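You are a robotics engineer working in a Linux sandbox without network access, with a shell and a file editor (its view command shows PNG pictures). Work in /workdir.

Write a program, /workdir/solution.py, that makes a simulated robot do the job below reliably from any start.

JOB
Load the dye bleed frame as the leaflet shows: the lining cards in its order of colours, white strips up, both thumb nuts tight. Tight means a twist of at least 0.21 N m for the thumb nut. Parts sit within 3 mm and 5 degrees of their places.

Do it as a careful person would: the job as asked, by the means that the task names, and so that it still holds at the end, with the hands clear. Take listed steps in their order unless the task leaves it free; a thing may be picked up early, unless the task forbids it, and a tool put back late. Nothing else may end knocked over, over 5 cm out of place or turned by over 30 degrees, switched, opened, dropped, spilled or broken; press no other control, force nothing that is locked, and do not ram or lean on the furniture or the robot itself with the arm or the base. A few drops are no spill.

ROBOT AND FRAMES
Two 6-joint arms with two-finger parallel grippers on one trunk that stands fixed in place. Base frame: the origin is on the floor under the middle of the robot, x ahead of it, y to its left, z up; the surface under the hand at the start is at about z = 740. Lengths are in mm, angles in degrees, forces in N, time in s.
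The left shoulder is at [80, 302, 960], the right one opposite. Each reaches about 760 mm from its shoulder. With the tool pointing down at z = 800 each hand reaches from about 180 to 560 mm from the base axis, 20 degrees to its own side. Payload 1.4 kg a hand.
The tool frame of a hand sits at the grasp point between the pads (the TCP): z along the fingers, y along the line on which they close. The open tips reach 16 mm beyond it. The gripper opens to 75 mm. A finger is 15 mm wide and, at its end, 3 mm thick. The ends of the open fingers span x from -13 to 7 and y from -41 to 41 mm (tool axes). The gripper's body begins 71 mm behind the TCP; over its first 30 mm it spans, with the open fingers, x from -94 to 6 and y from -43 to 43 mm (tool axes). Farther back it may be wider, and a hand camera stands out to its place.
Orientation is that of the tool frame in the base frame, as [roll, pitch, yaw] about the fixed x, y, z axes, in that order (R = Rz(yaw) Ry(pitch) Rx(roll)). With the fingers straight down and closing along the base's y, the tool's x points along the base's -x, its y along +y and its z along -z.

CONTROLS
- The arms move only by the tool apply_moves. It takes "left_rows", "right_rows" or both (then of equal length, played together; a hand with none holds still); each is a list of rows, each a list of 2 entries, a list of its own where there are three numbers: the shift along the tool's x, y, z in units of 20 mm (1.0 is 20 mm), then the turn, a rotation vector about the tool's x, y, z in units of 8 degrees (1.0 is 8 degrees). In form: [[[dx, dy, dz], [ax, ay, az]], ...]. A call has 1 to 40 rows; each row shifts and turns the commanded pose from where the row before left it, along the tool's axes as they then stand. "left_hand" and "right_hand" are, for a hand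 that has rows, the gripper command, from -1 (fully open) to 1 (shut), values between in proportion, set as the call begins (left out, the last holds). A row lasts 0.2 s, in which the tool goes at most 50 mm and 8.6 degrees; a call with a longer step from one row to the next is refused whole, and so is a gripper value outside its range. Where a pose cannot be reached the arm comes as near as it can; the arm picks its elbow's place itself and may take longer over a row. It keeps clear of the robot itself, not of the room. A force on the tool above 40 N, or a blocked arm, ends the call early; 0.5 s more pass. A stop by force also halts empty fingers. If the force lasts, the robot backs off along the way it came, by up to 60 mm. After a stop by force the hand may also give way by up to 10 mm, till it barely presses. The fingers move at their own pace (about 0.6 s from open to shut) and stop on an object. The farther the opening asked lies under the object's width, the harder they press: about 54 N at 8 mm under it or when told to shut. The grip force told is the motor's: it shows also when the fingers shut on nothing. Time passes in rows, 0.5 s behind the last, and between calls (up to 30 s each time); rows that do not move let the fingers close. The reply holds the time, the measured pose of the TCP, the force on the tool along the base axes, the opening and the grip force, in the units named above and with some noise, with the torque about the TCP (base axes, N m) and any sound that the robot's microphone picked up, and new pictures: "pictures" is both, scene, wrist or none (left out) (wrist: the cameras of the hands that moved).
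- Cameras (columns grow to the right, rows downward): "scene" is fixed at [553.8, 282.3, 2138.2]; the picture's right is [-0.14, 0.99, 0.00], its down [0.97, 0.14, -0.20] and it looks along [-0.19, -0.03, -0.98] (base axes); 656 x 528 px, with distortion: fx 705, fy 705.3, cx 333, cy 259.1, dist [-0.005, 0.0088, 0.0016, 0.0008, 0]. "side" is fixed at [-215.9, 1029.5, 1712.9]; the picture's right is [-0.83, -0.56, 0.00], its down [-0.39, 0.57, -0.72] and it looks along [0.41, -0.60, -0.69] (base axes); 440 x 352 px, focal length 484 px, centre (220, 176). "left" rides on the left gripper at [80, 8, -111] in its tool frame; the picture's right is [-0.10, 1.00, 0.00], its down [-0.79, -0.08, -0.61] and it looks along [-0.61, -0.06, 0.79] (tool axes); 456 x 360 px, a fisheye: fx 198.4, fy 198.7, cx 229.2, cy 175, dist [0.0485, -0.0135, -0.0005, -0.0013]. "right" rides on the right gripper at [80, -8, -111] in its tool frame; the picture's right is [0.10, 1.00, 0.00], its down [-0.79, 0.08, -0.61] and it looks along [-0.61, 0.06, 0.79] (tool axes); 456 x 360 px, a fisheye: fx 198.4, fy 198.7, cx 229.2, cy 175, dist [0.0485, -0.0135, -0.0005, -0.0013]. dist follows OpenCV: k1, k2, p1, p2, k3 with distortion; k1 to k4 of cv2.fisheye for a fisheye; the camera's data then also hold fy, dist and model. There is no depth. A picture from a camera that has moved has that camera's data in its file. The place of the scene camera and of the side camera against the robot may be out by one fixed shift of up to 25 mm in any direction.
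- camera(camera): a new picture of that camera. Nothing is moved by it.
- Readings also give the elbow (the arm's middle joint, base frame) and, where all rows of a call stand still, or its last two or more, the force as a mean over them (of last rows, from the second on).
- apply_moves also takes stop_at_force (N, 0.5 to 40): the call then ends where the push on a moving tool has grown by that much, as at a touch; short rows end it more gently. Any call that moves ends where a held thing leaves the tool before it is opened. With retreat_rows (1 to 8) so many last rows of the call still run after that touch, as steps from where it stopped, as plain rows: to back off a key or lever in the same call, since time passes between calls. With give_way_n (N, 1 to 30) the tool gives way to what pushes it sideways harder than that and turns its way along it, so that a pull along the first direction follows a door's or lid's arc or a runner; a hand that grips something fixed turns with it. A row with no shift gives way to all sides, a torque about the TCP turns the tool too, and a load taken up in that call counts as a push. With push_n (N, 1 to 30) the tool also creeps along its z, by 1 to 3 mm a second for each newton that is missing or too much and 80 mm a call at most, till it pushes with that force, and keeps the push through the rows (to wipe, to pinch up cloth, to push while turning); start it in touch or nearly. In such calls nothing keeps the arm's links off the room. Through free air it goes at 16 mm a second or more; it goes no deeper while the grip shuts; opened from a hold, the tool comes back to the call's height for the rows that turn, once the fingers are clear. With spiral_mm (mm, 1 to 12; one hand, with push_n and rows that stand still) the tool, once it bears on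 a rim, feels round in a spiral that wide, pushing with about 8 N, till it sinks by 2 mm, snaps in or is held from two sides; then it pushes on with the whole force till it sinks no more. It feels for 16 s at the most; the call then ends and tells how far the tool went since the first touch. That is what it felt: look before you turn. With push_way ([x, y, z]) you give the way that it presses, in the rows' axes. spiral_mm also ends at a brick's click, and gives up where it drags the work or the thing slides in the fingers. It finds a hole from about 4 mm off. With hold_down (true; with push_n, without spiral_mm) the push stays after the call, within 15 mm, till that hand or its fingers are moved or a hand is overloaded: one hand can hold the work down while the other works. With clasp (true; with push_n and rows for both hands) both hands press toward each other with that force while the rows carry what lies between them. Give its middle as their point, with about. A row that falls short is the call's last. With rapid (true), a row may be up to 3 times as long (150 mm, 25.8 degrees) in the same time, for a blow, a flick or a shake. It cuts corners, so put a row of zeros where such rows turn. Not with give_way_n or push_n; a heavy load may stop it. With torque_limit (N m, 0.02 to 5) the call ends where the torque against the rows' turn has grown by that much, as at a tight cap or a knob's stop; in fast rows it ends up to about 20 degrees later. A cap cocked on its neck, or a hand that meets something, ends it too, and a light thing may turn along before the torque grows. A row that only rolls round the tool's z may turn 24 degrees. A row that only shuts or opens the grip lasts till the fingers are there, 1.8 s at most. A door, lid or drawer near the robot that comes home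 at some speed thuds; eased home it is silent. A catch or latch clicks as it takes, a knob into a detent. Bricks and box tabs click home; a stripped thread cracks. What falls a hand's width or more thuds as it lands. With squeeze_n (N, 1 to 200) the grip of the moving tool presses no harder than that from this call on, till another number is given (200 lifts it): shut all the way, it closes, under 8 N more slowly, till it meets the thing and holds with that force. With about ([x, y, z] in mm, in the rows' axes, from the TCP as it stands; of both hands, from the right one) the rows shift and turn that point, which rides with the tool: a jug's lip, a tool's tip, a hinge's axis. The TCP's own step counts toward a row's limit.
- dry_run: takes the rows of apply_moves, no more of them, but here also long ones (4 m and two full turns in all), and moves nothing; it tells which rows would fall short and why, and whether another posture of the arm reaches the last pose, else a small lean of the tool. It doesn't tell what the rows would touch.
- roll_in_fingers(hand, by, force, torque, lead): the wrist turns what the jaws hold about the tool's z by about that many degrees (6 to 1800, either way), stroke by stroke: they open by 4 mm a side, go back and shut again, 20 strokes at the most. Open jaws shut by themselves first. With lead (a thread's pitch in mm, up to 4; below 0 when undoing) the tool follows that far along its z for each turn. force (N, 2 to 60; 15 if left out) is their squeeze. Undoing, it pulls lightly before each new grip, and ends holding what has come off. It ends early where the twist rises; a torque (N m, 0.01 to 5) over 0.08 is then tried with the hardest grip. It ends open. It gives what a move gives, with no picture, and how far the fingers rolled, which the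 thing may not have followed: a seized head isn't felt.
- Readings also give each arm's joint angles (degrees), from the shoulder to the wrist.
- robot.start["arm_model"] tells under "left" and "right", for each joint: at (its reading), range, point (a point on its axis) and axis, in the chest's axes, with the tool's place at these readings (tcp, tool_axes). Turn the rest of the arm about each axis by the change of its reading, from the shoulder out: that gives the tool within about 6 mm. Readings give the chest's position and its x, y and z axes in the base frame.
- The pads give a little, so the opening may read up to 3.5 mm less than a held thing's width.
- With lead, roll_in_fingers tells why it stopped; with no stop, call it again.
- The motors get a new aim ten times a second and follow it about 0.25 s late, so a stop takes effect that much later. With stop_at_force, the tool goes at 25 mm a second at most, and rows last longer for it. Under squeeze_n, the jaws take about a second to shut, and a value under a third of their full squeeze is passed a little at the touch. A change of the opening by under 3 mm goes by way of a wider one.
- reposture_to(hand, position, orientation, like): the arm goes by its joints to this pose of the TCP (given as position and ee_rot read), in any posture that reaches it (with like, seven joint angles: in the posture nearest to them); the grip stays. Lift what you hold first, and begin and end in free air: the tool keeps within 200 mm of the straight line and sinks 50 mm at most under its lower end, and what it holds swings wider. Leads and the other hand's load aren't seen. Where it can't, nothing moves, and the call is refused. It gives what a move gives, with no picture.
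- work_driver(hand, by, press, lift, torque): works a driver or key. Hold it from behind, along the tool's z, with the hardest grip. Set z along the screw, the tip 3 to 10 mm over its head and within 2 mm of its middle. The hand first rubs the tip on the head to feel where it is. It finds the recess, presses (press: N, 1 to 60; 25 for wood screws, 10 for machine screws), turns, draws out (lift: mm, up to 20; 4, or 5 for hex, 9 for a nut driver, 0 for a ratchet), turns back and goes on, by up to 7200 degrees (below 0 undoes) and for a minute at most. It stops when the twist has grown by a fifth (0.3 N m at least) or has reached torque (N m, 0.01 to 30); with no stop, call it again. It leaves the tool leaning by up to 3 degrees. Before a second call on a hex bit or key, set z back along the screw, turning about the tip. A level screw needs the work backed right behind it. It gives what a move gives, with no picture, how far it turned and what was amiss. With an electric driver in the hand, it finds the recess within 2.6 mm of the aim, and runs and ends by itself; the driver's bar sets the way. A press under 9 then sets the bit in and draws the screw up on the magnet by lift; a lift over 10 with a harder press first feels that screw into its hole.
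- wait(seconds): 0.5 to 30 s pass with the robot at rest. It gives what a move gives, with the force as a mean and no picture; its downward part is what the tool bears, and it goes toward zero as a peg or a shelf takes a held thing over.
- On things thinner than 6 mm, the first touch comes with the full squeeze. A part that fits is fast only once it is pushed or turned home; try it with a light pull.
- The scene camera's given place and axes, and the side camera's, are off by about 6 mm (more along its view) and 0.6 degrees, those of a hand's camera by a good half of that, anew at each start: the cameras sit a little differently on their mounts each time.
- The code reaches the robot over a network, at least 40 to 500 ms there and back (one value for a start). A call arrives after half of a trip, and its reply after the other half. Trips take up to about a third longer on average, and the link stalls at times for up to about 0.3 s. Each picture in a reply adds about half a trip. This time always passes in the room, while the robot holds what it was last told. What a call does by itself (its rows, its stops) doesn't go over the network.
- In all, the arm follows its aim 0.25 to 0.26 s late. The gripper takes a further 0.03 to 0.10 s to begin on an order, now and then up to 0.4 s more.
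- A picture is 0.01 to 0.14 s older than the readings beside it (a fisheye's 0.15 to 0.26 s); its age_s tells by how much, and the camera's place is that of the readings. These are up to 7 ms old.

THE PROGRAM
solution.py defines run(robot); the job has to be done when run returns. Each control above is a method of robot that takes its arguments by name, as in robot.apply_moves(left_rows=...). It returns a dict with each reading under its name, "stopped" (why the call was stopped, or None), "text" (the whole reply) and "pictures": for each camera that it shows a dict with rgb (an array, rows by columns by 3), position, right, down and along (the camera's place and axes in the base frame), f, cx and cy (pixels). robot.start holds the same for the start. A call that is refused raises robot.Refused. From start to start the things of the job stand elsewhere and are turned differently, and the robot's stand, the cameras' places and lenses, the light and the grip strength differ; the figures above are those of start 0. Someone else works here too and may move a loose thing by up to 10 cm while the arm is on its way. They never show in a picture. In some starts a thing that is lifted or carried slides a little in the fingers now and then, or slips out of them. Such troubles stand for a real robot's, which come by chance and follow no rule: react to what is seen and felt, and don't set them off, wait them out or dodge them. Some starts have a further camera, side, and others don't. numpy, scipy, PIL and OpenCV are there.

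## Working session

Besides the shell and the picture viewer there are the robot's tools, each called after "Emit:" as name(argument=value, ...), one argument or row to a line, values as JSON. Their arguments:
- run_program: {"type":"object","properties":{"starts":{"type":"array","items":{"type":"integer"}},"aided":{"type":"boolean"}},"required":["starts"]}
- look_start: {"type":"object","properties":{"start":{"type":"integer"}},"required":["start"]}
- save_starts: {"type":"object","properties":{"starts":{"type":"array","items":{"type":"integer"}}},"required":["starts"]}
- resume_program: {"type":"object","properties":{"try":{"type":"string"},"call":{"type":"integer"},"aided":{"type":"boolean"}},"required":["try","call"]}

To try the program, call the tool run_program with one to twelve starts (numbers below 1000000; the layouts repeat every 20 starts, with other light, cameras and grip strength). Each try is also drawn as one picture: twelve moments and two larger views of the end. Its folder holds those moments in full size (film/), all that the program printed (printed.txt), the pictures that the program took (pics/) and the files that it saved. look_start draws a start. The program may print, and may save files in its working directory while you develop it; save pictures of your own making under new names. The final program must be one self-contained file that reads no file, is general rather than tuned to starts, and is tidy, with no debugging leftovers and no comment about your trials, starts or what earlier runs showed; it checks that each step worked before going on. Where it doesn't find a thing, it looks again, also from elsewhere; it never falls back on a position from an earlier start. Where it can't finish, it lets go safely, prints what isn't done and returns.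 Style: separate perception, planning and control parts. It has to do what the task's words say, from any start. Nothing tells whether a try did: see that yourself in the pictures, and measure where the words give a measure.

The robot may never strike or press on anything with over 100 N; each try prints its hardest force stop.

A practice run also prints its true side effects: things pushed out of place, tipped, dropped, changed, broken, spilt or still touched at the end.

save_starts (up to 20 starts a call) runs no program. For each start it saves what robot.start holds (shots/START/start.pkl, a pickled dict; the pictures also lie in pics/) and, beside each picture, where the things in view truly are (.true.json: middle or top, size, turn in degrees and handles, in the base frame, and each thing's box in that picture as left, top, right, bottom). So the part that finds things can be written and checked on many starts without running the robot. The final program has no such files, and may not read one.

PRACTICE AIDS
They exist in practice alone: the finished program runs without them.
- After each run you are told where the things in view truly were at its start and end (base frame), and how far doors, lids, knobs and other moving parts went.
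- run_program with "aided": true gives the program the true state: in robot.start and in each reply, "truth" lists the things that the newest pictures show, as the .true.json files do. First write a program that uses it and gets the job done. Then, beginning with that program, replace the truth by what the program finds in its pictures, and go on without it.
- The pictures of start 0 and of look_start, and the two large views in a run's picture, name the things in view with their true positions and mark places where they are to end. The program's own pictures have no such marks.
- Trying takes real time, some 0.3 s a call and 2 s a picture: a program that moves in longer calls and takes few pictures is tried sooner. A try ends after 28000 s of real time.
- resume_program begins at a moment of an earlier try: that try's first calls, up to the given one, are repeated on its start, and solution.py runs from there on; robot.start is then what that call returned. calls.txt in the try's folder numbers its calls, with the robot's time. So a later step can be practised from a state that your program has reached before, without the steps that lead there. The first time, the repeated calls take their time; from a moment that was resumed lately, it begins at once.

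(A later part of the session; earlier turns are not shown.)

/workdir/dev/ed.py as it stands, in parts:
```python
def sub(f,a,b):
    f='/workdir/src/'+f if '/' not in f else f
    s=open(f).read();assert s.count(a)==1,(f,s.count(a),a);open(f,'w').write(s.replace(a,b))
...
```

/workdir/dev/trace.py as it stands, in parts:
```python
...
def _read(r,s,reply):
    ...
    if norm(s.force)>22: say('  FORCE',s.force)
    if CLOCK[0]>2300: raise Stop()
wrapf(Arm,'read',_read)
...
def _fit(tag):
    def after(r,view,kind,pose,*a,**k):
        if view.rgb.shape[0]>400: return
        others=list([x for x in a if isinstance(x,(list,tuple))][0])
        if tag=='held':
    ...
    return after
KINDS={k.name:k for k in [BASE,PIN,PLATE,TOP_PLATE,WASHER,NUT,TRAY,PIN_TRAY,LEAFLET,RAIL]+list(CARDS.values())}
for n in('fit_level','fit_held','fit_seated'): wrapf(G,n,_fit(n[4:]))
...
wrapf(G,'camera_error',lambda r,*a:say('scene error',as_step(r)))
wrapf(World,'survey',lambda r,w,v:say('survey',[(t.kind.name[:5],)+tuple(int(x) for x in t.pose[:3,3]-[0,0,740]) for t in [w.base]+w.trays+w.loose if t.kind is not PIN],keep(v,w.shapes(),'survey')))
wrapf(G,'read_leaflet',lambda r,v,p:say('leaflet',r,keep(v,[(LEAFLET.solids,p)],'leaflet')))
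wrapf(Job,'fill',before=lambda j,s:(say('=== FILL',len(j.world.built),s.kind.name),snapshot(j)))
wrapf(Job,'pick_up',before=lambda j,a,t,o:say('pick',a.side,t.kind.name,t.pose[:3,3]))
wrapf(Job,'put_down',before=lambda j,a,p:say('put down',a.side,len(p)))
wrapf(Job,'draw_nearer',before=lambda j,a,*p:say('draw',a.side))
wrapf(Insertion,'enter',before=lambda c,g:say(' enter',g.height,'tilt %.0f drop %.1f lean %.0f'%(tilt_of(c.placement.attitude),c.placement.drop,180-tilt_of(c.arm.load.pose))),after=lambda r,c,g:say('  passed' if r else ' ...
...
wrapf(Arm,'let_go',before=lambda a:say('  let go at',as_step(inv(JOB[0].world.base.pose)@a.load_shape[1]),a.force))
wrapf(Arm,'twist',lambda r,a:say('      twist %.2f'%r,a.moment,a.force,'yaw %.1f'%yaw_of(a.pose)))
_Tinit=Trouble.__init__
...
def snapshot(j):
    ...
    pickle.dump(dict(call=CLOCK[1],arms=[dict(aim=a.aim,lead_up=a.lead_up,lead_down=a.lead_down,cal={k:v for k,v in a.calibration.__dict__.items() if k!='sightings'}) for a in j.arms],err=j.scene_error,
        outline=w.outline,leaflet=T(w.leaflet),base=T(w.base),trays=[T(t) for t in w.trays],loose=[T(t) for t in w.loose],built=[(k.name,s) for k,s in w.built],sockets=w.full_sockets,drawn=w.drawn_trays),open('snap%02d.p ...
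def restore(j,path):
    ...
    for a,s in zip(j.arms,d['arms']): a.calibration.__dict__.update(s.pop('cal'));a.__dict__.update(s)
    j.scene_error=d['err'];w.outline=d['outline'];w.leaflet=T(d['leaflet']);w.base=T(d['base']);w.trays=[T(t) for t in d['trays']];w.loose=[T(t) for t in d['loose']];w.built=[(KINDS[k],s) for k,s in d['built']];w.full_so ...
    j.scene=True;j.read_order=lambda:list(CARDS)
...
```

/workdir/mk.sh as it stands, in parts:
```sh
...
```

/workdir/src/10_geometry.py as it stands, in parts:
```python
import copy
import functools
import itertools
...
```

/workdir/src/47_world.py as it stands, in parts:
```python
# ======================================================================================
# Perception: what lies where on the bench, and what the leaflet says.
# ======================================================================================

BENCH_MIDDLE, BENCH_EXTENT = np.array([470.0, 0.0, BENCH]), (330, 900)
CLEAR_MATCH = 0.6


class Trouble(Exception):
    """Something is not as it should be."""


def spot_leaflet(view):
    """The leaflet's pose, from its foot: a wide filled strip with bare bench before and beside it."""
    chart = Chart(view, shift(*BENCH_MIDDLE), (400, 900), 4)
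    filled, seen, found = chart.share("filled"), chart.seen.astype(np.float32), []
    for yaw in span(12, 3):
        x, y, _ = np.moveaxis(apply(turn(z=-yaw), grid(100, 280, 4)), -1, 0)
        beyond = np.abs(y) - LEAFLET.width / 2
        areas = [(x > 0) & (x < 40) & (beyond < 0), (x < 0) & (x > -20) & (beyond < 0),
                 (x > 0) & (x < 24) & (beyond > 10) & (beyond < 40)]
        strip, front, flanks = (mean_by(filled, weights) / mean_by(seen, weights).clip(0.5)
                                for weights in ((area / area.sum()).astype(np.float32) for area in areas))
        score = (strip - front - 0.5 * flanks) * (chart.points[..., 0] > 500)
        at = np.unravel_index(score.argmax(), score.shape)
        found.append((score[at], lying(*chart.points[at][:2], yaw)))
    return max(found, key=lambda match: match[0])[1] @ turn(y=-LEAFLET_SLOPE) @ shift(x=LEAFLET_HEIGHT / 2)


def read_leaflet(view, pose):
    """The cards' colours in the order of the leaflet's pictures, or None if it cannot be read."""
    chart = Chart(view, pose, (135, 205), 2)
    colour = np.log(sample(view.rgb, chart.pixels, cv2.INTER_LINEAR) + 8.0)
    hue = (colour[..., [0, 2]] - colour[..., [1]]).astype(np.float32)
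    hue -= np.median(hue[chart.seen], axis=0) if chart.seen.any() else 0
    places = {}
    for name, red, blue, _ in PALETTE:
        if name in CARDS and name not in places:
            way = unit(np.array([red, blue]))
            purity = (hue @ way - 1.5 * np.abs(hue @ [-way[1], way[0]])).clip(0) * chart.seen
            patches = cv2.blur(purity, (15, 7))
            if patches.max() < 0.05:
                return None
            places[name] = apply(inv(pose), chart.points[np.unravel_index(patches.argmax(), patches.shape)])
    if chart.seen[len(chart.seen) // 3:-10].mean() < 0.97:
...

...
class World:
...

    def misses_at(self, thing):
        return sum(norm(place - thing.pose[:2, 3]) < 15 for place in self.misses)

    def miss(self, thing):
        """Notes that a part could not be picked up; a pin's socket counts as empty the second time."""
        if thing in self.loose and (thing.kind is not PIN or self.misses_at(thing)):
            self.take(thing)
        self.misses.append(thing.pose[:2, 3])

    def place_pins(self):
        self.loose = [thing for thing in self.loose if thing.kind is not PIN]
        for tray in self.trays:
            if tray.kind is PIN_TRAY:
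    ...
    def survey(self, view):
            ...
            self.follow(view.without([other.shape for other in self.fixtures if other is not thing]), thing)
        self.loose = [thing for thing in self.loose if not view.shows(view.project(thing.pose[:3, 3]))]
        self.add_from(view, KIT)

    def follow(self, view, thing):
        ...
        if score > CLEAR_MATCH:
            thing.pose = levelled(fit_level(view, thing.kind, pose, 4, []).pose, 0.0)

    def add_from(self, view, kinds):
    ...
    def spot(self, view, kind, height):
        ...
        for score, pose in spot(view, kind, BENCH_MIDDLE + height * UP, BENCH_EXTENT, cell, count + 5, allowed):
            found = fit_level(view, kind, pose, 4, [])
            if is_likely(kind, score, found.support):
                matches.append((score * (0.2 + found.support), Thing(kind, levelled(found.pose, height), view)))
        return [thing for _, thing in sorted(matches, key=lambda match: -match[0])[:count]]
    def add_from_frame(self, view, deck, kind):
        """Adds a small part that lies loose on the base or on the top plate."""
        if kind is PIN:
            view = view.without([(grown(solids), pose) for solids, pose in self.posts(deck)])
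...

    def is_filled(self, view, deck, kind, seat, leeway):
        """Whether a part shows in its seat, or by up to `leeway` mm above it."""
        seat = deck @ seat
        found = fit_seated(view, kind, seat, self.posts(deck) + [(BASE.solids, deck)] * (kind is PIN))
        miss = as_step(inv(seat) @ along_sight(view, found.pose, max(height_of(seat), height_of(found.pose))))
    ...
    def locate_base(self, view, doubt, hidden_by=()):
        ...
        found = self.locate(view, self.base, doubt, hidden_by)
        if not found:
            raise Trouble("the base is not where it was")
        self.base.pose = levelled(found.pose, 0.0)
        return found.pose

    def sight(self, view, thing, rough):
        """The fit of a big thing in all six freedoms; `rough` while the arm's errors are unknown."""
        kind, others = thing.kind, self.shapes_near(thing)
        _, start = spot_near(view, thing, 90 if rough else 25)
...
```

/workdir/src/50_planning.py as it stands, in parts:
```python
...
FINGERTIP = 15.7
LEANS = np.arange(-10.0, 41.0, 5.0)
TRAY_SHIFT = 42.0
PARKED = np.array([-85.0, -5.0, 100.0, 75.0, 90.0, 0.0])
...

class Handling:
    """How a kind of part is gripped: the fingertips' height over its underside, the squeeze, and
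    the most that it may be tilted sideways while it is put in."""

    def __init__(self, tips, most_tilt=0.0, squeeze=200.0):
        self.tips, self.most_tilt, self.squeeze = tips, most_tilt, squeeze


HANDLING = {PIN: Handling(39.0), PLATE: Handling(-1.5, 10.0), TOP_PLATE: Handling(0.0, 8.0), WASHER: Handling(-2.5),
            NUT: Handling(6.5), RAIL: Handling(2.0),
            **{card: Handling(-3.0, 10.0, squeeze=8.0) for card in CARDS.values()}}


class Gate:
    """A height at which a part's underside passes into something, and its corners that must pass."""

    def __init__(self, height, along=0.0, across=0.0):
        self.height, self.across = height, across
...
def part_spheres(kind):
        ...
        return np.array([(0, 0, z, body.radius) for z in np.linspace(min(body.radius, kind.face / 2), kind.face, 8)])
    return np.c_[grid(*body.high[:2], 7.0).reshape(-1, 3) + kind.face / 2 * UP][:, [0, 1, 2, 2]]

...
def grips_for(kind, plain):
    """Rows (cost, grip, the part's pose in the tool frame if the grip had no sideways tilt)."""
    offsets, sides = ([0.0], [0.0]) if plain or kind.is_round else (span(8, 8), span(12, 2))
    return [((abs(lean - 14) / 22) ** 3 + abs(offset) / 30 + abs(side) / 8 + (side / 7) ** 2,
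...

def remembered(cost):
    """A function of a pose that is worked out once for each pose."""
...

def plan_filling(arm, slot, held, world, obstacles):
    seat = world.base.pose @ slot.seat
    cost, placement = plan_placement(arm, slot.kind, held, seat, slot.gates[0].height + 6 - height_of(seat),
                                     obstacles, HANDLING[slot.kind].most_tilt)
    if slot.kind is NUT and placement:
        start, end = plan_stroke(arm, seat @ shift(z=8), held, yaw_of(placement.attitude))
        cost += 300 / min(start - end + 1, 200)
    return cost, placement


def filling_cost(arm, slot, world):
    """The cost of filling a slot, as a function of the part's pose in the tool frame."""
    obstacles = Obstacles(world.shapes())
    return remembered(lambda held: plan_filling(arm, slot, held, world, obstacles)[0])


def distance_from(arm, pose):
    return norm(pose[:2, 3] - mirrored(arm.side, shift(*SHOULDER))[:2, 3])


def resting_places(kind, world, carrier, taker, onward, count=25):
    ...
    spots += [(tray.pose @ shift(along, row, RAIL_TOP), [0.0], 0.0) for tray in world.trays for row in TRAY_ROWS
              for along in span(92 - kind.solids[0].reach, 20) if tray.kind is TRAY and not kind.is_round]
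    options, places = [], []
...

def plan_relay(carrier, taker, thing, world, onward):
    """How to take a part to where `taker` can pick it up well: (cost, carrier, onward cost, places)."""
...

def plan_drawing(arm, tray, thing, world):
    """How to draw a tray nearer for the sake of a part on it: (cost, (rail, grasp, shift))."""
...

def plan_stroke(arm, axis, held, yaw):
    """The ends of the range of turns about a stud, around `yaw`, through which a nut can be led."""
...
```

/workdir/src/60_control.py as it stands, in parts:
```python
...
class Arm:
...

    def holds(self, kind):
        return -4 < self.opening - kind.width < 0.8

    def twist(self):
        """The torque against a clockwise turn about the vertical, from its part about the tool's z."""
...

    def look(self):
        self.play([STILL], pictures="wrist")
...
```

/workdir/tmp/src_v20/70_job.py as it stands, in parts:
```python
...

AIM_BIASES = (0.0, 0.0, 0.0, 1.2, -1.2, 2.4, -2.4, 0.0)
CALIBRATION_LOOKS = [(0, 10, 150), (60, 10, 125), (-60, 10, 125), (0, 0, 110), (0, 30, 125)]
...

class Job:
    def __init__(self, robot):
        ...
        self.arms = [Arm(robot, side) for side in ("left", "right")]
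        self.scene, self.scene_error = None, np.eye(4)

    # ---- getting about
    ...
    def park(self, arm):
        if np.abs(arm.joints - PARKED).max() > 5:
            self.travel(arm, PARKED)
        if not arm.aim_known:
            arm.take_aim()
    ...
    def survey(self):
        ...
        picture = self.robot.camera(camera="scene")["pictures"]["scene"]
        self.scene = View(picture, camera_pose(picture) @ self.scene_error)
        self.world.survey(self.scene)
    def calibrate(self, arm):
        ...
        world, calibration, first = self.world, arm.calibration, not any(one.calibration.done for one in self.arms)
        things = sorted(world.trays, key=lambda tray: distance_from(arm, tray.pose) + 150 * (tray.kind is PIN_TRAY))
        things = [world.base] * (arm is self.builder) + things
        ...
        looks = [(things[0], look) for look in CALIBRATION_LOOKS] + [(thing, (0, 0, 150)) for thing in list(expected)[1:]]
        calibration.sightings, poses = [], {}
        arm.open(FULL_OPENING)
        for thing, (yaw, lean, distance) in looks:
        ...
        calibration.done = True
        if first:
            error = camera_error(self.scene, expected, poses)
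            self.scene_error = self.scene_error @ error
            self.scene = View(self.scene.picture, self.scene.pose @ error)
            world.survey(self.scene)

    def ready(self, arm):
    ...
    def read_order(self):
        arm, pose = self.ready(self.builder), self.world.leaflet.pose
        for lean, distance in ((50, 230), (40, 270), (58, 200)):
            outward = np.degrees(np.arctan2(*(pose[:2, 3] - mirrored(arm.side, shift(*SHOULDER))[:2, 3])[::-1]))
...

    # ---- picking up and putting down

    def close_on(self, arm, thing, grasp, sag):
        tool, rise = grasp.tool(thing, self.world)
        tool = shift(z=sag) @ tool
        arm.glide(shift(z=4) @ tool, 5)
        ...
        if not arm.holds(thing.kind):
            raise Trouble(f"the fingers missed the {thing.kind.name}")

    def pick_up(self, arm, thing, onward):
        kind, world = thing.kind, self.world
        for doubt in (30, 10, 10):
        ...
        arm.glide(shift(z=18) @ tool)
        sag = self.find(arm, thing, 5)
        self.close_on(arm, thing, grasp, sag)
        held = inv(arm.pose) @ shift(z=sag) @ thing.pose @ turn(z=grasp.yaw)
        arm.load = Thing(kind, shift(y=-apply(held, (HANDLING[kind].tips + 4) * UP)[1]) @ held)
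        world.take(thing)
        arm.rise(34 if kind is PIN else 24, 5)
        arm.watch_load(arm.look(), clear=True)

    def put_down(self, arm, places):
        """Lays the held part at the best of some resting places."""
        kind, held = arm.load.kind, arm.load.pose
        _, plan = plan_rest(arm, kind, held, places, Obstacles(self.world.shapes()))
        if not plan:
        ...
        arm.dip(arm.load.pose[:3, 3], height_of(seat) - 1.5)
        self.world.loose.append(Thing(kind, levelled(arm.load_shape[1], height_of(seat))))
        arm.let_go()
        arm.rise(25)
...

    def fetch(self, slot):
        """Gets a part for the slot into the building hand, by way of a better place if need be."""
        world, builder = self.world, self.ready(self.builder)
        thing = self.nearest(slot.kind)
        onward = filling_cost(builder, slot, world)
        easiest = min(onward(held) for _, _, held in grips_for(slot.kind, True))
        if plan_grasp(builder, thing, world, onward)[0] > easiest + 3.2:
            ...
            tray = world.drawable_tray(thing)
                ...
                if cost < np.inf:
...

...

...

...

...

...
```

```bash
cd /workdir && cat > tmp/e1.py <<'EOF'
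exec(open('/workdir/dev/ed.py').read())
sub('10_geometry.py','import copy\n','import contextlib\nimport copy\n')
P='50_planning.py'
sub(P,'LEANS = np.arange(-10.0, 41.0, 5.0)\n','LEAN_COSTS = {lean: (abs(lean - 14) / 22) ** 3 for lean in range(-10, 41, 5)}\n')
between(P,'class Handling:','class Gate:','''class Handling:
    """How a kind of part is gripped: the fingertips' height over its underside, the most that it may
    be tilted sideways while it is put in, the squeeze, and the choice of leans and of places along it."""

    def __init__(self, tips, most_tilt=0.0, squeeze=200.0, leans=None, offsets=(0.0,)):
        self.tips, self.most_tilt, self.squeeze = tips, most_tilt, squeeze
        self.leans, self.offsets = leans or LEAN_COSTS, offsets


HANDLING = {PIN: Handling(39.0), PLATE: Handling(-1.5, 10.0), TOP_PLATE: Handling(0.0, 8.0), WASHER: Handling(-2.5),
            NUT: Handling(6.5), RAIL: Handling(2.0), PIN_BY_ENDS: Handling(0.5),
            FALLEN_PIN: Handling(0.5, leans={-36: 1.5, -15: 1, 0: 0.3, 15: 0, 30: 0.3, 38: 1, 43: 0},
                                 offsets=(-18.0, 0.0, 18.0)),
            **{card: Handling(-3.0, 10.0, squeeze=8.0) for card in CARDS.values()}}


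''')
sub(P,'''    return np.c_[grid(*body.high[:2], 7.0).reshape(-1, 3) + kind.face / 2 * UP][:, [0, 1, 2, 2]]''',
'''    return (grid(*body.high[:2], 7.0).reshape(-1, 3) + body.top / 2 * UP)[:, [0, 1, 2, 2]]''')
between(P,'    offsets, sides = ([0.0], [0.0])','def remembered','''    leans, offsets, sides = HANDLING[kind].leans, HANDLING[kind].offsets, [0.0]
    if kind in LAYERS and not plain:
        offsets, sides = span(8, 8), span(12, 2)
    return [(leans[lean] + abs(offset) / 30 + abs(side) / 8 + (side / 7) ** 2,
             grip_on(kind, lean, offset, side), inv(grip_on(kind, lean, offset)))
            for lean, offset, side in itertools.product(leans, offsets, sides)]


''')
between(P,'def plan_filling','def distance_from','''def plan_filling(arm, slot, held, world, obstacles):
    seat = world.base.pose @ slot.seat
    return plan_placement(arm, slot.kind, held, seat, slot.gates[0].height + 6 - height_of(seat),
                          obstacles, HANDLING[slot.kind].most_tilt)


def filling_cost(arm, slot, kind, world):
    """The cost of filling a slot with a kind of part, as a function of its pose in the tool frame."""
    obstacles = Obstacles(world.shapes())

    def cost(held):
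        if kind is FALLEN_PIN and abs(inv(held)[0, 3]) < 10:
            return np.inf
        return plan_filling(arm, slot, stood_up(held) if kind is FALLEN_PIN else held, world, obstacles)[0]

    return remembered(cost)


''')
sub(P,"if tray.kind is TRAY and not kind.is_round]","if tray.kind is TRAY and kind in LAYERS]")
between(P,'def plan_relay','def plan_drawing','''class Relay:
    """A way to take a part to one of some places, gripped as a `kind` whose frame is `turned`."""

    def __init__(self, carrier, thing, world, places, kind, turned):
        self.carrier, self.kind, self.pose = carrier, kind, thing.pose @ turned
        self.places = [(cost, (seat @ turned,)) for cost, (seat,) in places]
        obstacles = Obstacles(world.shapes(but=thing))
        self.onward = remembered(lambda held: plan_rest(carrier, kind, held, self.places, obstacles)[0] / 2)
        self.cost = plan_grasp(carrier, Thing(kind, self.pose), world, self.onward, obstacles=obstacles)[0]


def plan_relay(carriers, taker, thing, world, onward):
    """The best way to take a part to where `taker` can pick it up well, or None."""
    ways = [(thing.kind, np.eye(4))] + [(PIN_BY_ENDS, turn(z=90))] * (thing.kind is FALLEN_PIN)
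    relays = []
    for carrier in carriers:
        places = resting_places(thing.kind, world, carrier, taker, onward)
        relays += [Relay(carrier, thing, world, places, *way) for way in ways]
    best = min(relays, key=lambda relay: relay.cost)
    return best if best.cost < np.inf else None


''')
between(P,'def plan_stroke',None,'''def plan_stroke(arm, nut, world):
    """The best stroke about a nut with a given pose: (cost, (grip, first turn, last turn))."""
    obstacles, strokes = Obstacles([world.leaflet.shape]), []
    for cost, grip, _ in grips_for(NUT, True):
        tools = [nut @ turn(z=yaw) @ grip for yaw in range(0, 360, 5)]
        costs = 2 * [strain(arm, [tool, shift(z=25) @ tool]) + tightness(obstacles, tool, opening_for(NUT), 5)
                     for tool in tools]
        strokes += [(cost + 60 / length + max(costs[last:last + length + 1]), (grip, 5.0 * (last + length), 5.0 * last))
                    for length in range(8, 41, 4) for last in range(len(tools))]
    return min(strokes, key=lambda stroke: stroke[0])


''')
W='47_world.py'
sub(W,'''    def misses_at(self, thing):
        return sum(norm(place - thing.pose[:2, 3]) < 15 for place in self.misses)

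    def miss(self, thing):
        """Notes that a part could not be picked up; a pin's socket counts as empty the second time."""
        if thing in self.loose and (thing.kind is not PIN or self.misses_at(thing)):
            self.take(thing)
        self.misses.append(thing.pose[:2, 3])

    def place_pins(self):
        self.loose = [thing for thing in self.loose if thing.kind is not PIN]
''','''    def put(self, kind, pose):
        self.loose.append(Thing(FALLEN_PIN, pose @ turn(z=90)) if kind is PIN_BY_ENDS else Thing(kind, pose))

    def misses_at(self, pose):
        return sum(norm(place - pose[:2, 3]) < 15 for place in self.misses)

    def miss(self, thing):
        """Notes that a part was not there; a standing pin is only given up the second time."""
        if thing.kind is not PIN or self.misses_at(thing.pose):
            self.take(thing)
        self.misses.append(thing.pose[:2, 3])

    def place_pins(self):
        """Puts the pins that stand in their tray's sockets where the tray has them."""
        self.loose = [thing for thing in self.loose if thing.kind is not PIN or height_of(thing.pose) < 1]
''')
sub(W,'''        self.loose = [thing for thing in self.loose if not view.shows(view.project(thing.pose[:3, 3]))]
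''','''        self.loose = [thing for thing in self.loose if thing.kind is PIN
                      or (thing.kind in PARTS and not view.shows(view.project(thing.pose[:3, 3])))]
''')
sub(W,'''            thing.pose = levelled(fit_level(view, thing.kind, pose, 4, []).pose, 0.0)
''','''            thing.pose, thing.view = levelled(fit_level(view, thing.kind, pose, 4, []).pose, 0.0), view
''')
sub(W,'''            found = fit_level(view, kind, pose, 4, [])
            if is_likely(kind, score, found.support):
                matches''','''            found, score = fit_level(view, kind, pose, 4, []), score * 0.8 ** self.misses_at(pose)
            if is_likely(kind, score, found.support):
                matches''')
between('60_control.py','    def twist(self):','    def look(self):','')
I='65_insertion.py'
s=open('/workdir/src/'+I).read().rstrip('\n')
s+='''


# ======================================================================================
# Control: screwing a thumb nut down, with a look and a new grip before each stroke.
# ======================================================================================

RISING_TWIST, FIRM_TWIST, TIGHT_TWIST = 0.17, 0.30, 0.46
MOST_STROKES = 70


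class Screwing:
    """`nut` is the nut's pose as the hand last saw it; a stroke turns it from `first` to `last`."""

    def __init__(self, world, arm, slot):
        self.world, self.arm, self.slot = world, arm, slot
        self.deck = world.base.pose
        self.nut = self.deck @ slot.seat @ shift(z=5)
        cost, (self.grip, self.first, self.last) = plan_stroke(arm, self.nut, world)
        if cost == np.inf:
            raise Trouble("the thumb nut cannot be turned where it is")

    def tool(self, yaw, press=0.0):
        return self.nut @ shift(z=-press) @ turn(z=yaw) @ self.grip

    def swing(self, first, last, press=0.0):
        yaws = np.linspace(first, last, int(abs(last - first) / 7.5) + 2)[1:]
        self.arm.follow([self.arm.calibration.joints(self.tool(yaw, press)) for yaw in yaws], in_touch=True)

    def left_to_go(self):
        return (inv(self.deck @ self.slot.seat) @ self.nut)[2, 3]

    def watch(self, view, expected):
        found = fit_seated(view, NUT, expected, [(SHANKS, self.deck)])
        if found.support < 0.4:
            raise Trouble("the thumb nut is not on its stud")
        self.nut = shift(*(found.pose - self.deck)[:3, 3]) @ self.deck

    def descend(self):
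        """Brings the open fingers from above the nut to its sides."""
        view = self.arm.look()
        self.deck = self.world.locate_base(view, 120)
        self.watch(view, self.deck @ self.slot.seat)
        self.arm.glide(self.tool(self.first, -18), 6)
        self.arm.glide(self.tool(self.first), 5, in_touch=True)

    def take_hold(self):
        self.watch(self.arm.look(), self.nut @ shift(z=-2))
        self.arm.settle(self.tool(self.first), inv(self.grip)[:3, 3], LOOSE, tries=4)
        self.arm.shut(HANDLING[NUT].squeeze)
        if not self.arm.holds(NUT):
            raise Trouble("the fingers missed the thumb nut")

    def stroke(self, twist):
        """Turns the nut clockwise, the more slowly the more it resists, and lets go.
        Gives the turn at the end, and whether the nut was firm there."""
        yaw, firm_for = self.first, 0.0
        while yaw > self.last and twist < TIGHT_TWIST and firm_for < 40:
            step = min(yaw - self.last, 2.5 if twist >= RISING_TWIST else 20.0 if self.left_to_go() < 4 else 100.0)
            self.swing(yaw, yaw - step, 2.0)
            yaw, twist = yaw - step, self.arm.moment[2]
            firm_for = (firm_for + min(step, 2.5)) * (twist >= FIRM_TWIST)
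        eased = yaw + 2 * (twist > RISING_TWIST)
        self.swing(eased, eased)
        self.arm.open(opening_for(NUT))
        return yaw, twist >= TIGHT_TWIST or firm_for >= 40

    def tighten(self):
        """Goes on until the nut is firm in two strokes running."""
        was_firm = False
        for _ in range(MOST_STROKES):
            self.take_hold()
            yaw, is_firm = self.stroke(RISING_TWIST * was_firm)
            if was_firm and is_firm:
                self.arm.rise(25)
                if self.left_to_go() > 6:
                    raise Trouble("the thumb nut jams above its seat")
                return
            was_firm = is_firm
            self.swing(yaw, self.first)
        raise Trouble("the thumb nut does not get tight")


'''
open('/workdir/src/'+I,'w').write(s)
J='70_job.py'
between(J,'AIM_BIASES = (0.0','class Job:','''AIM_BIASES = (0.0, 0.0, -1.0, 1.0, 0.0, -2.0, 2.0)
CALIBRATION_LOOKS = [(0, 10, 150), (60, 10, 125), (-60, 10, 125), (0, 0, 110), (0, 30, 125)]
SWEEP = [lying(430, y) for y in sorted(span(600, 200), key=abs)] + [lying(340, y) for y in range(-500, 600, 200)]
MOST_TRIES = 8


''')
sub(J,'''        self.scene, self.scene_error = None, np.eye(4)
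''','''        self.scene, self.scene_error, self.begun = None, np.eye(4), None
''')
sub(J,'''        if np.abs(arm.joints - PARKED).max() > 5:
            self.travel(arm, PARKED)
''','''        if not arm.is_parked():
            self.travel(arm, PARKED)
''')
sub('60_control.py','''    def holds(self, kind):''','''    def is_parked(self):
        return np.abs(self.joints - PARKED).max() < 5

    def holds(self, kind):''')
between(J,'        self.scene = View(picture, camera_pose(picture) @ self.scene_error)','        things = sorted(world.trays','''        self.scene = View(picture, camera_pose(picture) @ self.scene_error).without(
            [shape for arm in self.arms for shape in arm.shapes()])
        self.world.survey(self.scene)
        self.seek(FIXTURES)
        if not self.world.base:
            raise Trouble("the base is not to be seen")

    def seek(self, kinds):
        """Goes over the bench with the hands' cameras while things of some kinds are lacking."""
        arms = [arm for arm in self.arms if arm.calibration.done] or self.arms
        for place in SWEEP:
            if any(self.world.lacking(kind) for kind in kinds):
                view = self.look_at(min(arms, key=lambda arm: distance_from(arm, place)), place[:3, 3], 0, 10, 190)
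                if view:
                    self.world.add_from(view, kinds)

    def frame_views(self, arm):
        """Views of the frame from several sides, each with the base's pose in it."""
        arm.open(FULL_OPENING)
        for yaw in (0, 60, -60):
            view = self.look_at(arm, self.world.base.pose[:3, 3] + 50 * UP, yaw, 10, 110)
            if view:
                yield view, self.world.locate_base(view, 30)

    def calibrate(self, arm):
        """Finds the arm's errors from several looks at the big things near it."""
        world, first = self.world, not any(one.calibration.done for one in self.arms)
        calibration = arm.calibration = Calibration(arm.side)
''')
sub(J,"        calibration.sightings, poses = [], {}\n","        poses = {}\n")
sub(J,'''        if first:
            error = camera_error(self.scene, expected, poses)
            self.scene_error = self.scene_error @ error
            self.scene = View(self.scene.picture, self.scene.pose @ error)
            world.survey(self.scene)
''','''        overseen = {thing: pose for thing, pose in poses.items() if thing.view.picture is self.scene.picture}
        if first and overseen:
            error = camera_error(self.scene, expected, overseen)
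            self.scene_error = self.scene_error @ error
            self.scene = View(self.scene.picture, self.scene.pose @ error, self.scene.blind)
            world.survey(self.scene)
''')
sub(J,'''        arm, pose = self.ready(self.builder), self.world.leaflet.pose
''','''        arm = self.ready(self.builder)
        self.seek(PARTS)
        pose = self.world.leaflet.pose
''')
between(J,'        if not found:\n            raise Trouble(f"the {thing.kind.name} is not where it was")','    # ---- picking up','''        if not found:
            self.world.miss(thing)
            raise Trouble(f"the {thing.kind.name} is not where it was")
        standing = levelled(found.pose, height_of(thing.pose))
        thing.pose = standing if thing.kind is PIN else self.world.rested(thing, found.pose)
        return height_of(found.pose) - height_of(thing.pose)

''')
sub(J,'''        sag = self.find(arm, thing, 5)
        self.close_on(arm, thing, grasp, sag)
        held = inv(arm.pose) @ shift(z=sag) @ thing.pose @ turn(z=grasp.yaw)
        arm.load = Thing(kind, shift(y=-apply(held, (HANDLING[kind].tips + 4) * UP)[1]) @ held)
        world.take(thing)
''','''        arm.load = self.close_on(arm, thing, grasp, self.find(arm, thing, 5))
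        world.take(thing)
''')
sub(J,'''    def close_on(self, arm, thing, grasp, sag):
''','''    def close_on(self, arm, thing, grasp, sag):
        """Grips a thing that seems `sag` mm higher than it is; gives it with its pose in the tool frame."""
''')
sub(J,'''            raise Trouble(f"the fingers missed the {thing.kind.name}")
''','''            raise Trouble(f"the fingers missed the {thing.kind.name}")
        held = inv(arm.pose) @ shift(z=sag) @ thing.pose @ turn(z=grasp.yaw)
        return Thing(thing.kind, shift(y=-apply(held, (HANDLING[thing.kind].tips + 4) * UP)[1]) @ held)
''')
sub(J,'''    def put_down(self, arm, places):
        """Lays the held part at the best of some resting places."""
        kind, held = arm.load.kind, arm.load.pose
''','''    def put_down(self, arm, places=None):
        """Lays the held part at the best of some resting places, or wherever there is room."""
        kind, held = arm.load.kind, arm.load.pose
        places = places or resting_places(kind, self.world, arm, arm, lambda _: 0.0)
''')
sub(J,"        self.world.loose.append(Thing(kind, levelled(arm.load_shape[1], height_of(seat))))\n","        self.world.put(kind, levelled(arm.load_shape[1], height_of(seat)))\n")
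between(J,'    def fetch(self, slot):','    def approach(self','''    def fetch(self, slot):
        """Gets a part for the slot into the building hand, by way of a better place if need be."""
        world, builder, thing = self.world, self.builder, self.nearest(slot.kind)
        onward = filling_cost(builder, slot, thing.kind, world)
        easiest = min(cost + onward(held) for cost, _, held in grips_for(thing.kind, True))
        bearable = easiest + (7.0 if thing.kind is FALLEN_PIN else 3.2)
        if plan_grasp(builder, thing, world, onward)[0] > bearable:
            nearer = self.ready(min(self.arms, key=lambda arm: distance_from(arm, thing.pose)))
            tray = thing.kind in LAYERS and world.drawable_tray(thing)
            if tray and plan_grasp(nearer, thing, world)[0] > 3.2:
                self.draw_nearer(nearer, tray, thing)
        if plan_grasp(builder, thing, world, onward)[0] > bearable:
            relay = plan_relay([arm for arm in self.arms if arm.calibration.done], builder, thing, world, onward)
            if relay:
                thing.kind, thing.pose = relay.kind, relay.pose
                self.pick_up(relay.carrier, thing, relay.onward)
                self.put_down(relay.carrier, relay.places)
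                thing = world.loose[-1]
        self.pick_up(builder, thing, onward)
        if thing.kind is FALLEN_PIN:
            builder.load = Thing(PIN, stood_up(builder.load.pose))

    def nearest(self, kind):
        """The part to take next. A fallen pin goes first, while the frame is still open."""
        things = [thing for thing in self.world.loose if is_same_part(thing.kind, kind)]
        if not things:
            raise Trouble(f"no {kind.name} is to be seen")
        return min(things, key=lambda thing: (self.world.misses_at(thing.pose), thing.kind is kind,
                                              distance_from(self.builder, thing.pose)))

    # ---- getting lost parts back

    def is_filled(self, arm, slot):
        return any(self.world.is_filled(view, deck, slot.kind, slot.seat) for view, deck in self.frame_views(arm))

    def retrieve(self, arm, slot):
        """Seeks a lacking part on the bench, then on the frame and in the pins' sockets."""
        world, kind = self.world, slot.kind
        self.seek([FALLEN_PIN if kind is PIN else kind])
        if world.lacking(kind) and kind in LAYERS:
            self.lift_out(arm, slot)
        elif world.lacking(kind):
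            for view, deck in self.frame_views(arm):
                world.add_from_frame(view, deck, kind)
        if world.lacking(kind) and kind is PIN:
            world.full_sockets = list(PIN_SOCKETS)
            world.place_pins()

    def lift_out(self, arm, slot):
        """Shuts the fingers over a layer's seat, so as to take out the layer if it is stuck there."""
        world, stuck = self.world, shift(z=12) @ slot.seat
        thing = Thing(slot.kind, world.base.pose @ stuck)
        _, grasp = plan_grasp(arm, thing, world, filling_cost(arm, slot, slot.kind, world))
        if grasp:
            rise = STUD_TOP + 20 - stuck[2, 3]
            self.go(arm, raised(arm, arm.calibration.joints(grasp.tool(thing, world)[0]), rise))
            thing.pose = world.locate_base(arm.look(), 30) @ stuck
            arm.glide(shift(z=rise) @ grasp.tool(thing, world)[0])
            try:
                arm.load = self.close_on(arm, thing, grasp, 0.0)
            except Trouble:
                arm.open(FULL_OPENING)
            arm.rise(rise, 4)
            if arm.load:
                arm.watch_load(arm.look(), world.posts(world.base.pose), clear=True)

    # ---- building

    def fill(self, slot):
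        """Fills a slot, going on from wherever an earlier try has left its part."""
        world, arm = self.world, self.ready(self.builder)
        for one in self.arms:
            if one.load and (one is not arm or one.load.kind is not slot.kind):
                self.put_down(one)
        astray = not arm.load and (slot is self.begun or world.lacking(slot.kind))
        if not (astray and self.is_filled(arm, slot)):
            if astray and world.lacking(slot.kind):
                self.retrieve(arm, slot)
            if not arm.load:
                self.fetch(slot)
            self.begun = slot
            self.put_in(arm, slot)
        if slot.kind is NUT:
            self.tighten(slot)
        world.built.append((slot.kind, slot.seat))

    def put_in(self, arm, slot):
        """Leads the held part to its seat and checks it there; lays it aside if it does not go in."""
        for bias in AIM_BIASES:
            insertion = self.approach(arm, slot, bias)
            if not insertion:
                break
            if insertion.lead_down():
                insertion.release()
                view = arm.look()
                deck = self.world.locate_base(view, 5)
                if self.world.is_filled(view, deck, slot.kind, slot.seat) or self.is_filled(arm, slot):
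                    return
                raise Trouble(f"the {slot.kind.name} does not sit right")
            insertion.withdraw()
        self.put_down(arm)
        raise Trouble(f"the {slot.kind.name} does not go in as it was held")

''')
sub(J,'''        raise Trouble(f"the {slot.kind.name} cannot be put in as it is held")
''','''        return None
''')
sub(J,'planning anew if the base or the part has moved."""','planning anew if the base or the part has moved.\n        Gives the insertion that can begin there, or None."""')
between(J,'    def check_seat(self',None,'''    def tighten(self, slot):
        arm = self.builder
        screwing = Screwing(self.world, arm, slot)
        arm.open(opening_for(NUT))
        self.go(arm, arm.calibration.joints(screwing.tool(screwing.first, -25)))
        screwing.descend()
        screwing.tighten()

    # ---- the whole

    def lift_clear(self, arm):
        """Frees a hand from whatever it was at, keeping what it holds well."""
        if arm.load and not arm.holds(arm.load.kind):
            arm.load = None
        if not arm.is_parked():
            if not arm.load and arm.opening < 60:
                arm.open(arm.opening + 12)
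            arm.rise(max(20.0, STUD_TOP + 30 - height_of(arm.pose)))
            if not arm.aim_known:
                arm.take_aim()

    def retire(self):
        for arm in self.arms:
            self.lift_clear(arm)
            if arm.load:
                self.put_down(arm)
            self.park(arm)

    def persist(self, step, *arguments):
        """Does a step; after trouble, looks at the whole bench again and tries anew."""
        for attempt in range(MOST_TRIES):
            try:
                if attempt or not self.scene:
                    for arm in self.arms:
                        self.lift_clear(arm)
                    self.survey()
                return step(*arguments)
            except (Trouble, self.robot.Refused) as trouble:
                print(f"Trouble: {trouble}.")
        raise Trouble("nothing helped")

    def run(self):
        slots = []
        try:
            slots = assembly(self.persist(self.read_order))
            for slot in slots:
                self.persist(self.fill, slot)
            self.persist(self.tighten, slots[-2])
            print("The frame is loaded and both thumb nuts are tight.")
        except Trouble:
            left = [slot.kind.name for slot in slots[len(self.world.built):]] or ["the check of the first thumb nut"]
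            print("Not done:", ", ".join(left) if slots else "every part")
        with contextlib.suppress(Trouble):
            self.persist(self.retire)


def run(robot):
    Job(robot).run()
''')
sub(W,'''    def is_filled(self, view, deck, kind, seat, leeway):
        """Whether a part shows in its seat, or by up to `leeway` mm above it."""
        seat = deck @ seat
''','''    def is_filled(self, view, deck, kind, seat):
        """Whether a part shows in its seat; a thumb nut may stand anywhere on its thread."""
        seat, leeway = deck @ seat, {PIN: 6.0, NUT: 14.0}.get(kind, 3.5)
''')
sub(W,'''        """Adds a small part that lies loose on the base or on the top plate."""
''','''        """Adds a lacking small part that lies loose on the base or on the top plate."""
        if not self.lacking(kind):
            return
''')
EOF
python3 tmp/e1.py && ./mk.sh final && grep -n "LEANS" solution.py; tail -c 300 src/47_world.py | cat -A | tail -3; head -3 src/50_planning.py
```

```text
        if evidence > best_evidence and found.support > LEAST_SUPPORT:$
            best, best_evidence = found, evidence$
    return steady, best$
# ======================================================================================
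# Planning: grips, placements, viewpoints and routes that are within reach and clear of things.
# Options are compared by their cost; an option that cannot be done costs infinitely much.
```

```bash
cd /workdir && cat > tmp/e2.py <<'EOF'
exec(open('/workdir/dev/ed.py').read())
sub('70_job.py','''            self.lift_clear(arm)
            if arm.load:
                self.put_down(arm)
''','''            self.lift_clear(arm)
        for arm in self.arms:
            if arm.load:
                self.put_down(arm)
''')
T='/workdir/dev/trace.py'
sub(T,"if CLOCK[0]>2300","if CLOCK[0]>4500")
sub(T,"[BASE,PIN,PLATE,","[BASE,PIN,FALLEN_PIN,PIN_BY_ENDS,PLATE,")
sub(T,"        if view.rgb.shape[0]>400: return\n","        if view.rgb.shape[0]>400 or QUIET[0]: return\n")
sub(T,"FITS=[]\n","FITS=[];QUIET=[0]\nwrapf(World,'spot',before=lambda *a:QUIET.__setitem__(0,1),after=lambda r,w,v,k,h:(QUIET.__setitem__(0,0),v.rgb.shape[0]<400 and say('  seek',k.name,[t.pose[:2,3] for t in r],keep(v,[t.shape for t in r],'seek'))))\nwrapf(World,'add_from_frame',before=lambda *a:QUIET.__setitem__(0,1),after=lambda r,w,v,d,k:(QUIET.__setitem__(0,0),say('  from frame',k.name,w.lacking(k),keep(v,[t.shape for t in w.loose[-1:]],'frame'))))\nwrapf(World,'is_filled',lambda r,*a:r or say('  NOT FILLED'))\n")
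sub(T,"for t in [w.base]+w.trays+w.loose if","for t in w.fixtures+w.loose if")
sub(T,"lambda j,a,p:say('put down',a.side,len(p))","lambda j,a,p=():say('PUT down',a.side,len(p))")
sub(T,"say('draw',a.side))","say('DRAW',a.side))\nwrapf(Job,'retrieve',before=lambda *a:say('RETRIEVE'));wrapf(Job,'lift_out',before=lambda *a:say('LIFT OUT'));wrapf(Job,'tighten',before=lambda *a:say('TIGHTEN'))\nwrapf(G,'plan_stroke',lambda r,*a:say('  stroke cost %.1f lean %.0f'%(r[0],180-tilt_of(r[1][0])),r[1][1:]))")
between(T,"wrapf(Arm,'twist'","_Tinit=","""TW=[]
wrapf(Screwing,'swing',lambda r,s,a,b,press=0:press and TW.append('%.2f'%s.arm.moment[2]))
wrapf(Screwing,'stroke',lambda r,s,t:(say('   twist left %.1f turned %.0f'%(s.left_to_go(),s.first-r[0]),r[1],' '.join(TW)),TW.clear()))
""")
sub(T,"MAXT=3","MAXT=9")
sub(T,"base=T(w.base),trays=[T(t) for t in w.trays],","fixtures=[T(t) for t in w.fixtures],")
sub(T,"w.base=T(d['base']);w.trays=[T(t) for t in d['trays']];","w.fixtures=[T(t) for t in d['fixtures']];")
sub(T,"before=lambda j,s:(say('=== FILL',len(j.world.built),s.kind.name),snapshot(j))","before=lambda j,s:(say('=== FILL',len(j.world.built),s.kind.name),os.path.exists('snap%02d.pkl'%len(j.world.built)) or snapshot(j))")
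EOF
python3 tmp/e2.py && ./mk.sh && python3 -c "import pyflakes" ; cat > dev/lint.py <<'EOF'
import ast,builtins,sys,glob,re
src=''.join(open(f).read() for f in sorted(glob.glob('/workdir/src/*.py')))
t=ast.parse(src);defined=set(dir(builtins));used=set();attrs=set();dattrs=set()
for n in ast.walk(t):
    if isinstance(n,(ast.FunctionDef,ast.ClassDef)): defined.add(n.name);dattrs.add(n.name)
    elif isinstance(n,ast.arg): defined.add(n.arg)
    elif isinstance(n,ast.alias): defined.add((n.asname or n.name).split('.')[0])
    elif isinstance(n,ast.ExceptHandler) and n.name: defined.add(n.name)
    elif isinstance(n,ast.Name): (used if isinstance(n.ctx,ast.Load) else defined).add(n.id)
    elif isinstance(n,ast.Attribute): (attrs if isinstance(n.ctx,ast.Load) else dattrs).add(n.attr)
print('undefined',used-defined);print('unused',defined-used-set(dir(builtins))-attrs-{'_','__init__','run'})
own=set()
for n in ast.walk(t):
    if isinstance(n,ast.Attribute) and isinstance(n.ctx,ast.Load):
        s=ast.unparse(n.value).split('.')[-1]
        if s in('self','world','arm','thing','view','slot','kind','insertion','screwing','calibration','relay','builder'): own.add(n.attr)
print('unknown attrs',own-dattrs-defined);print('unread attrs',dattrs-attrs-used-{'__init__'})
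print('long',[i+1 for i,l in enumerate(src.split('\n')) if len(l)>120],'lines',src.count('\n'))
EOF
python3 dev/lint.py
```

```text
undefined set()
unused set()
unknown attrs set()
unread attrs {'force'}
long [465, 614, 1054, 1123, 1199, 1244, 1282, 1360, 1398, 1493, 1967] lines 2279Traceback (most recent call last):
  File "<string>", line 1, in <module>
    import pyflakes
ModuleNotFoundError: No module named 'pyflakes'
```

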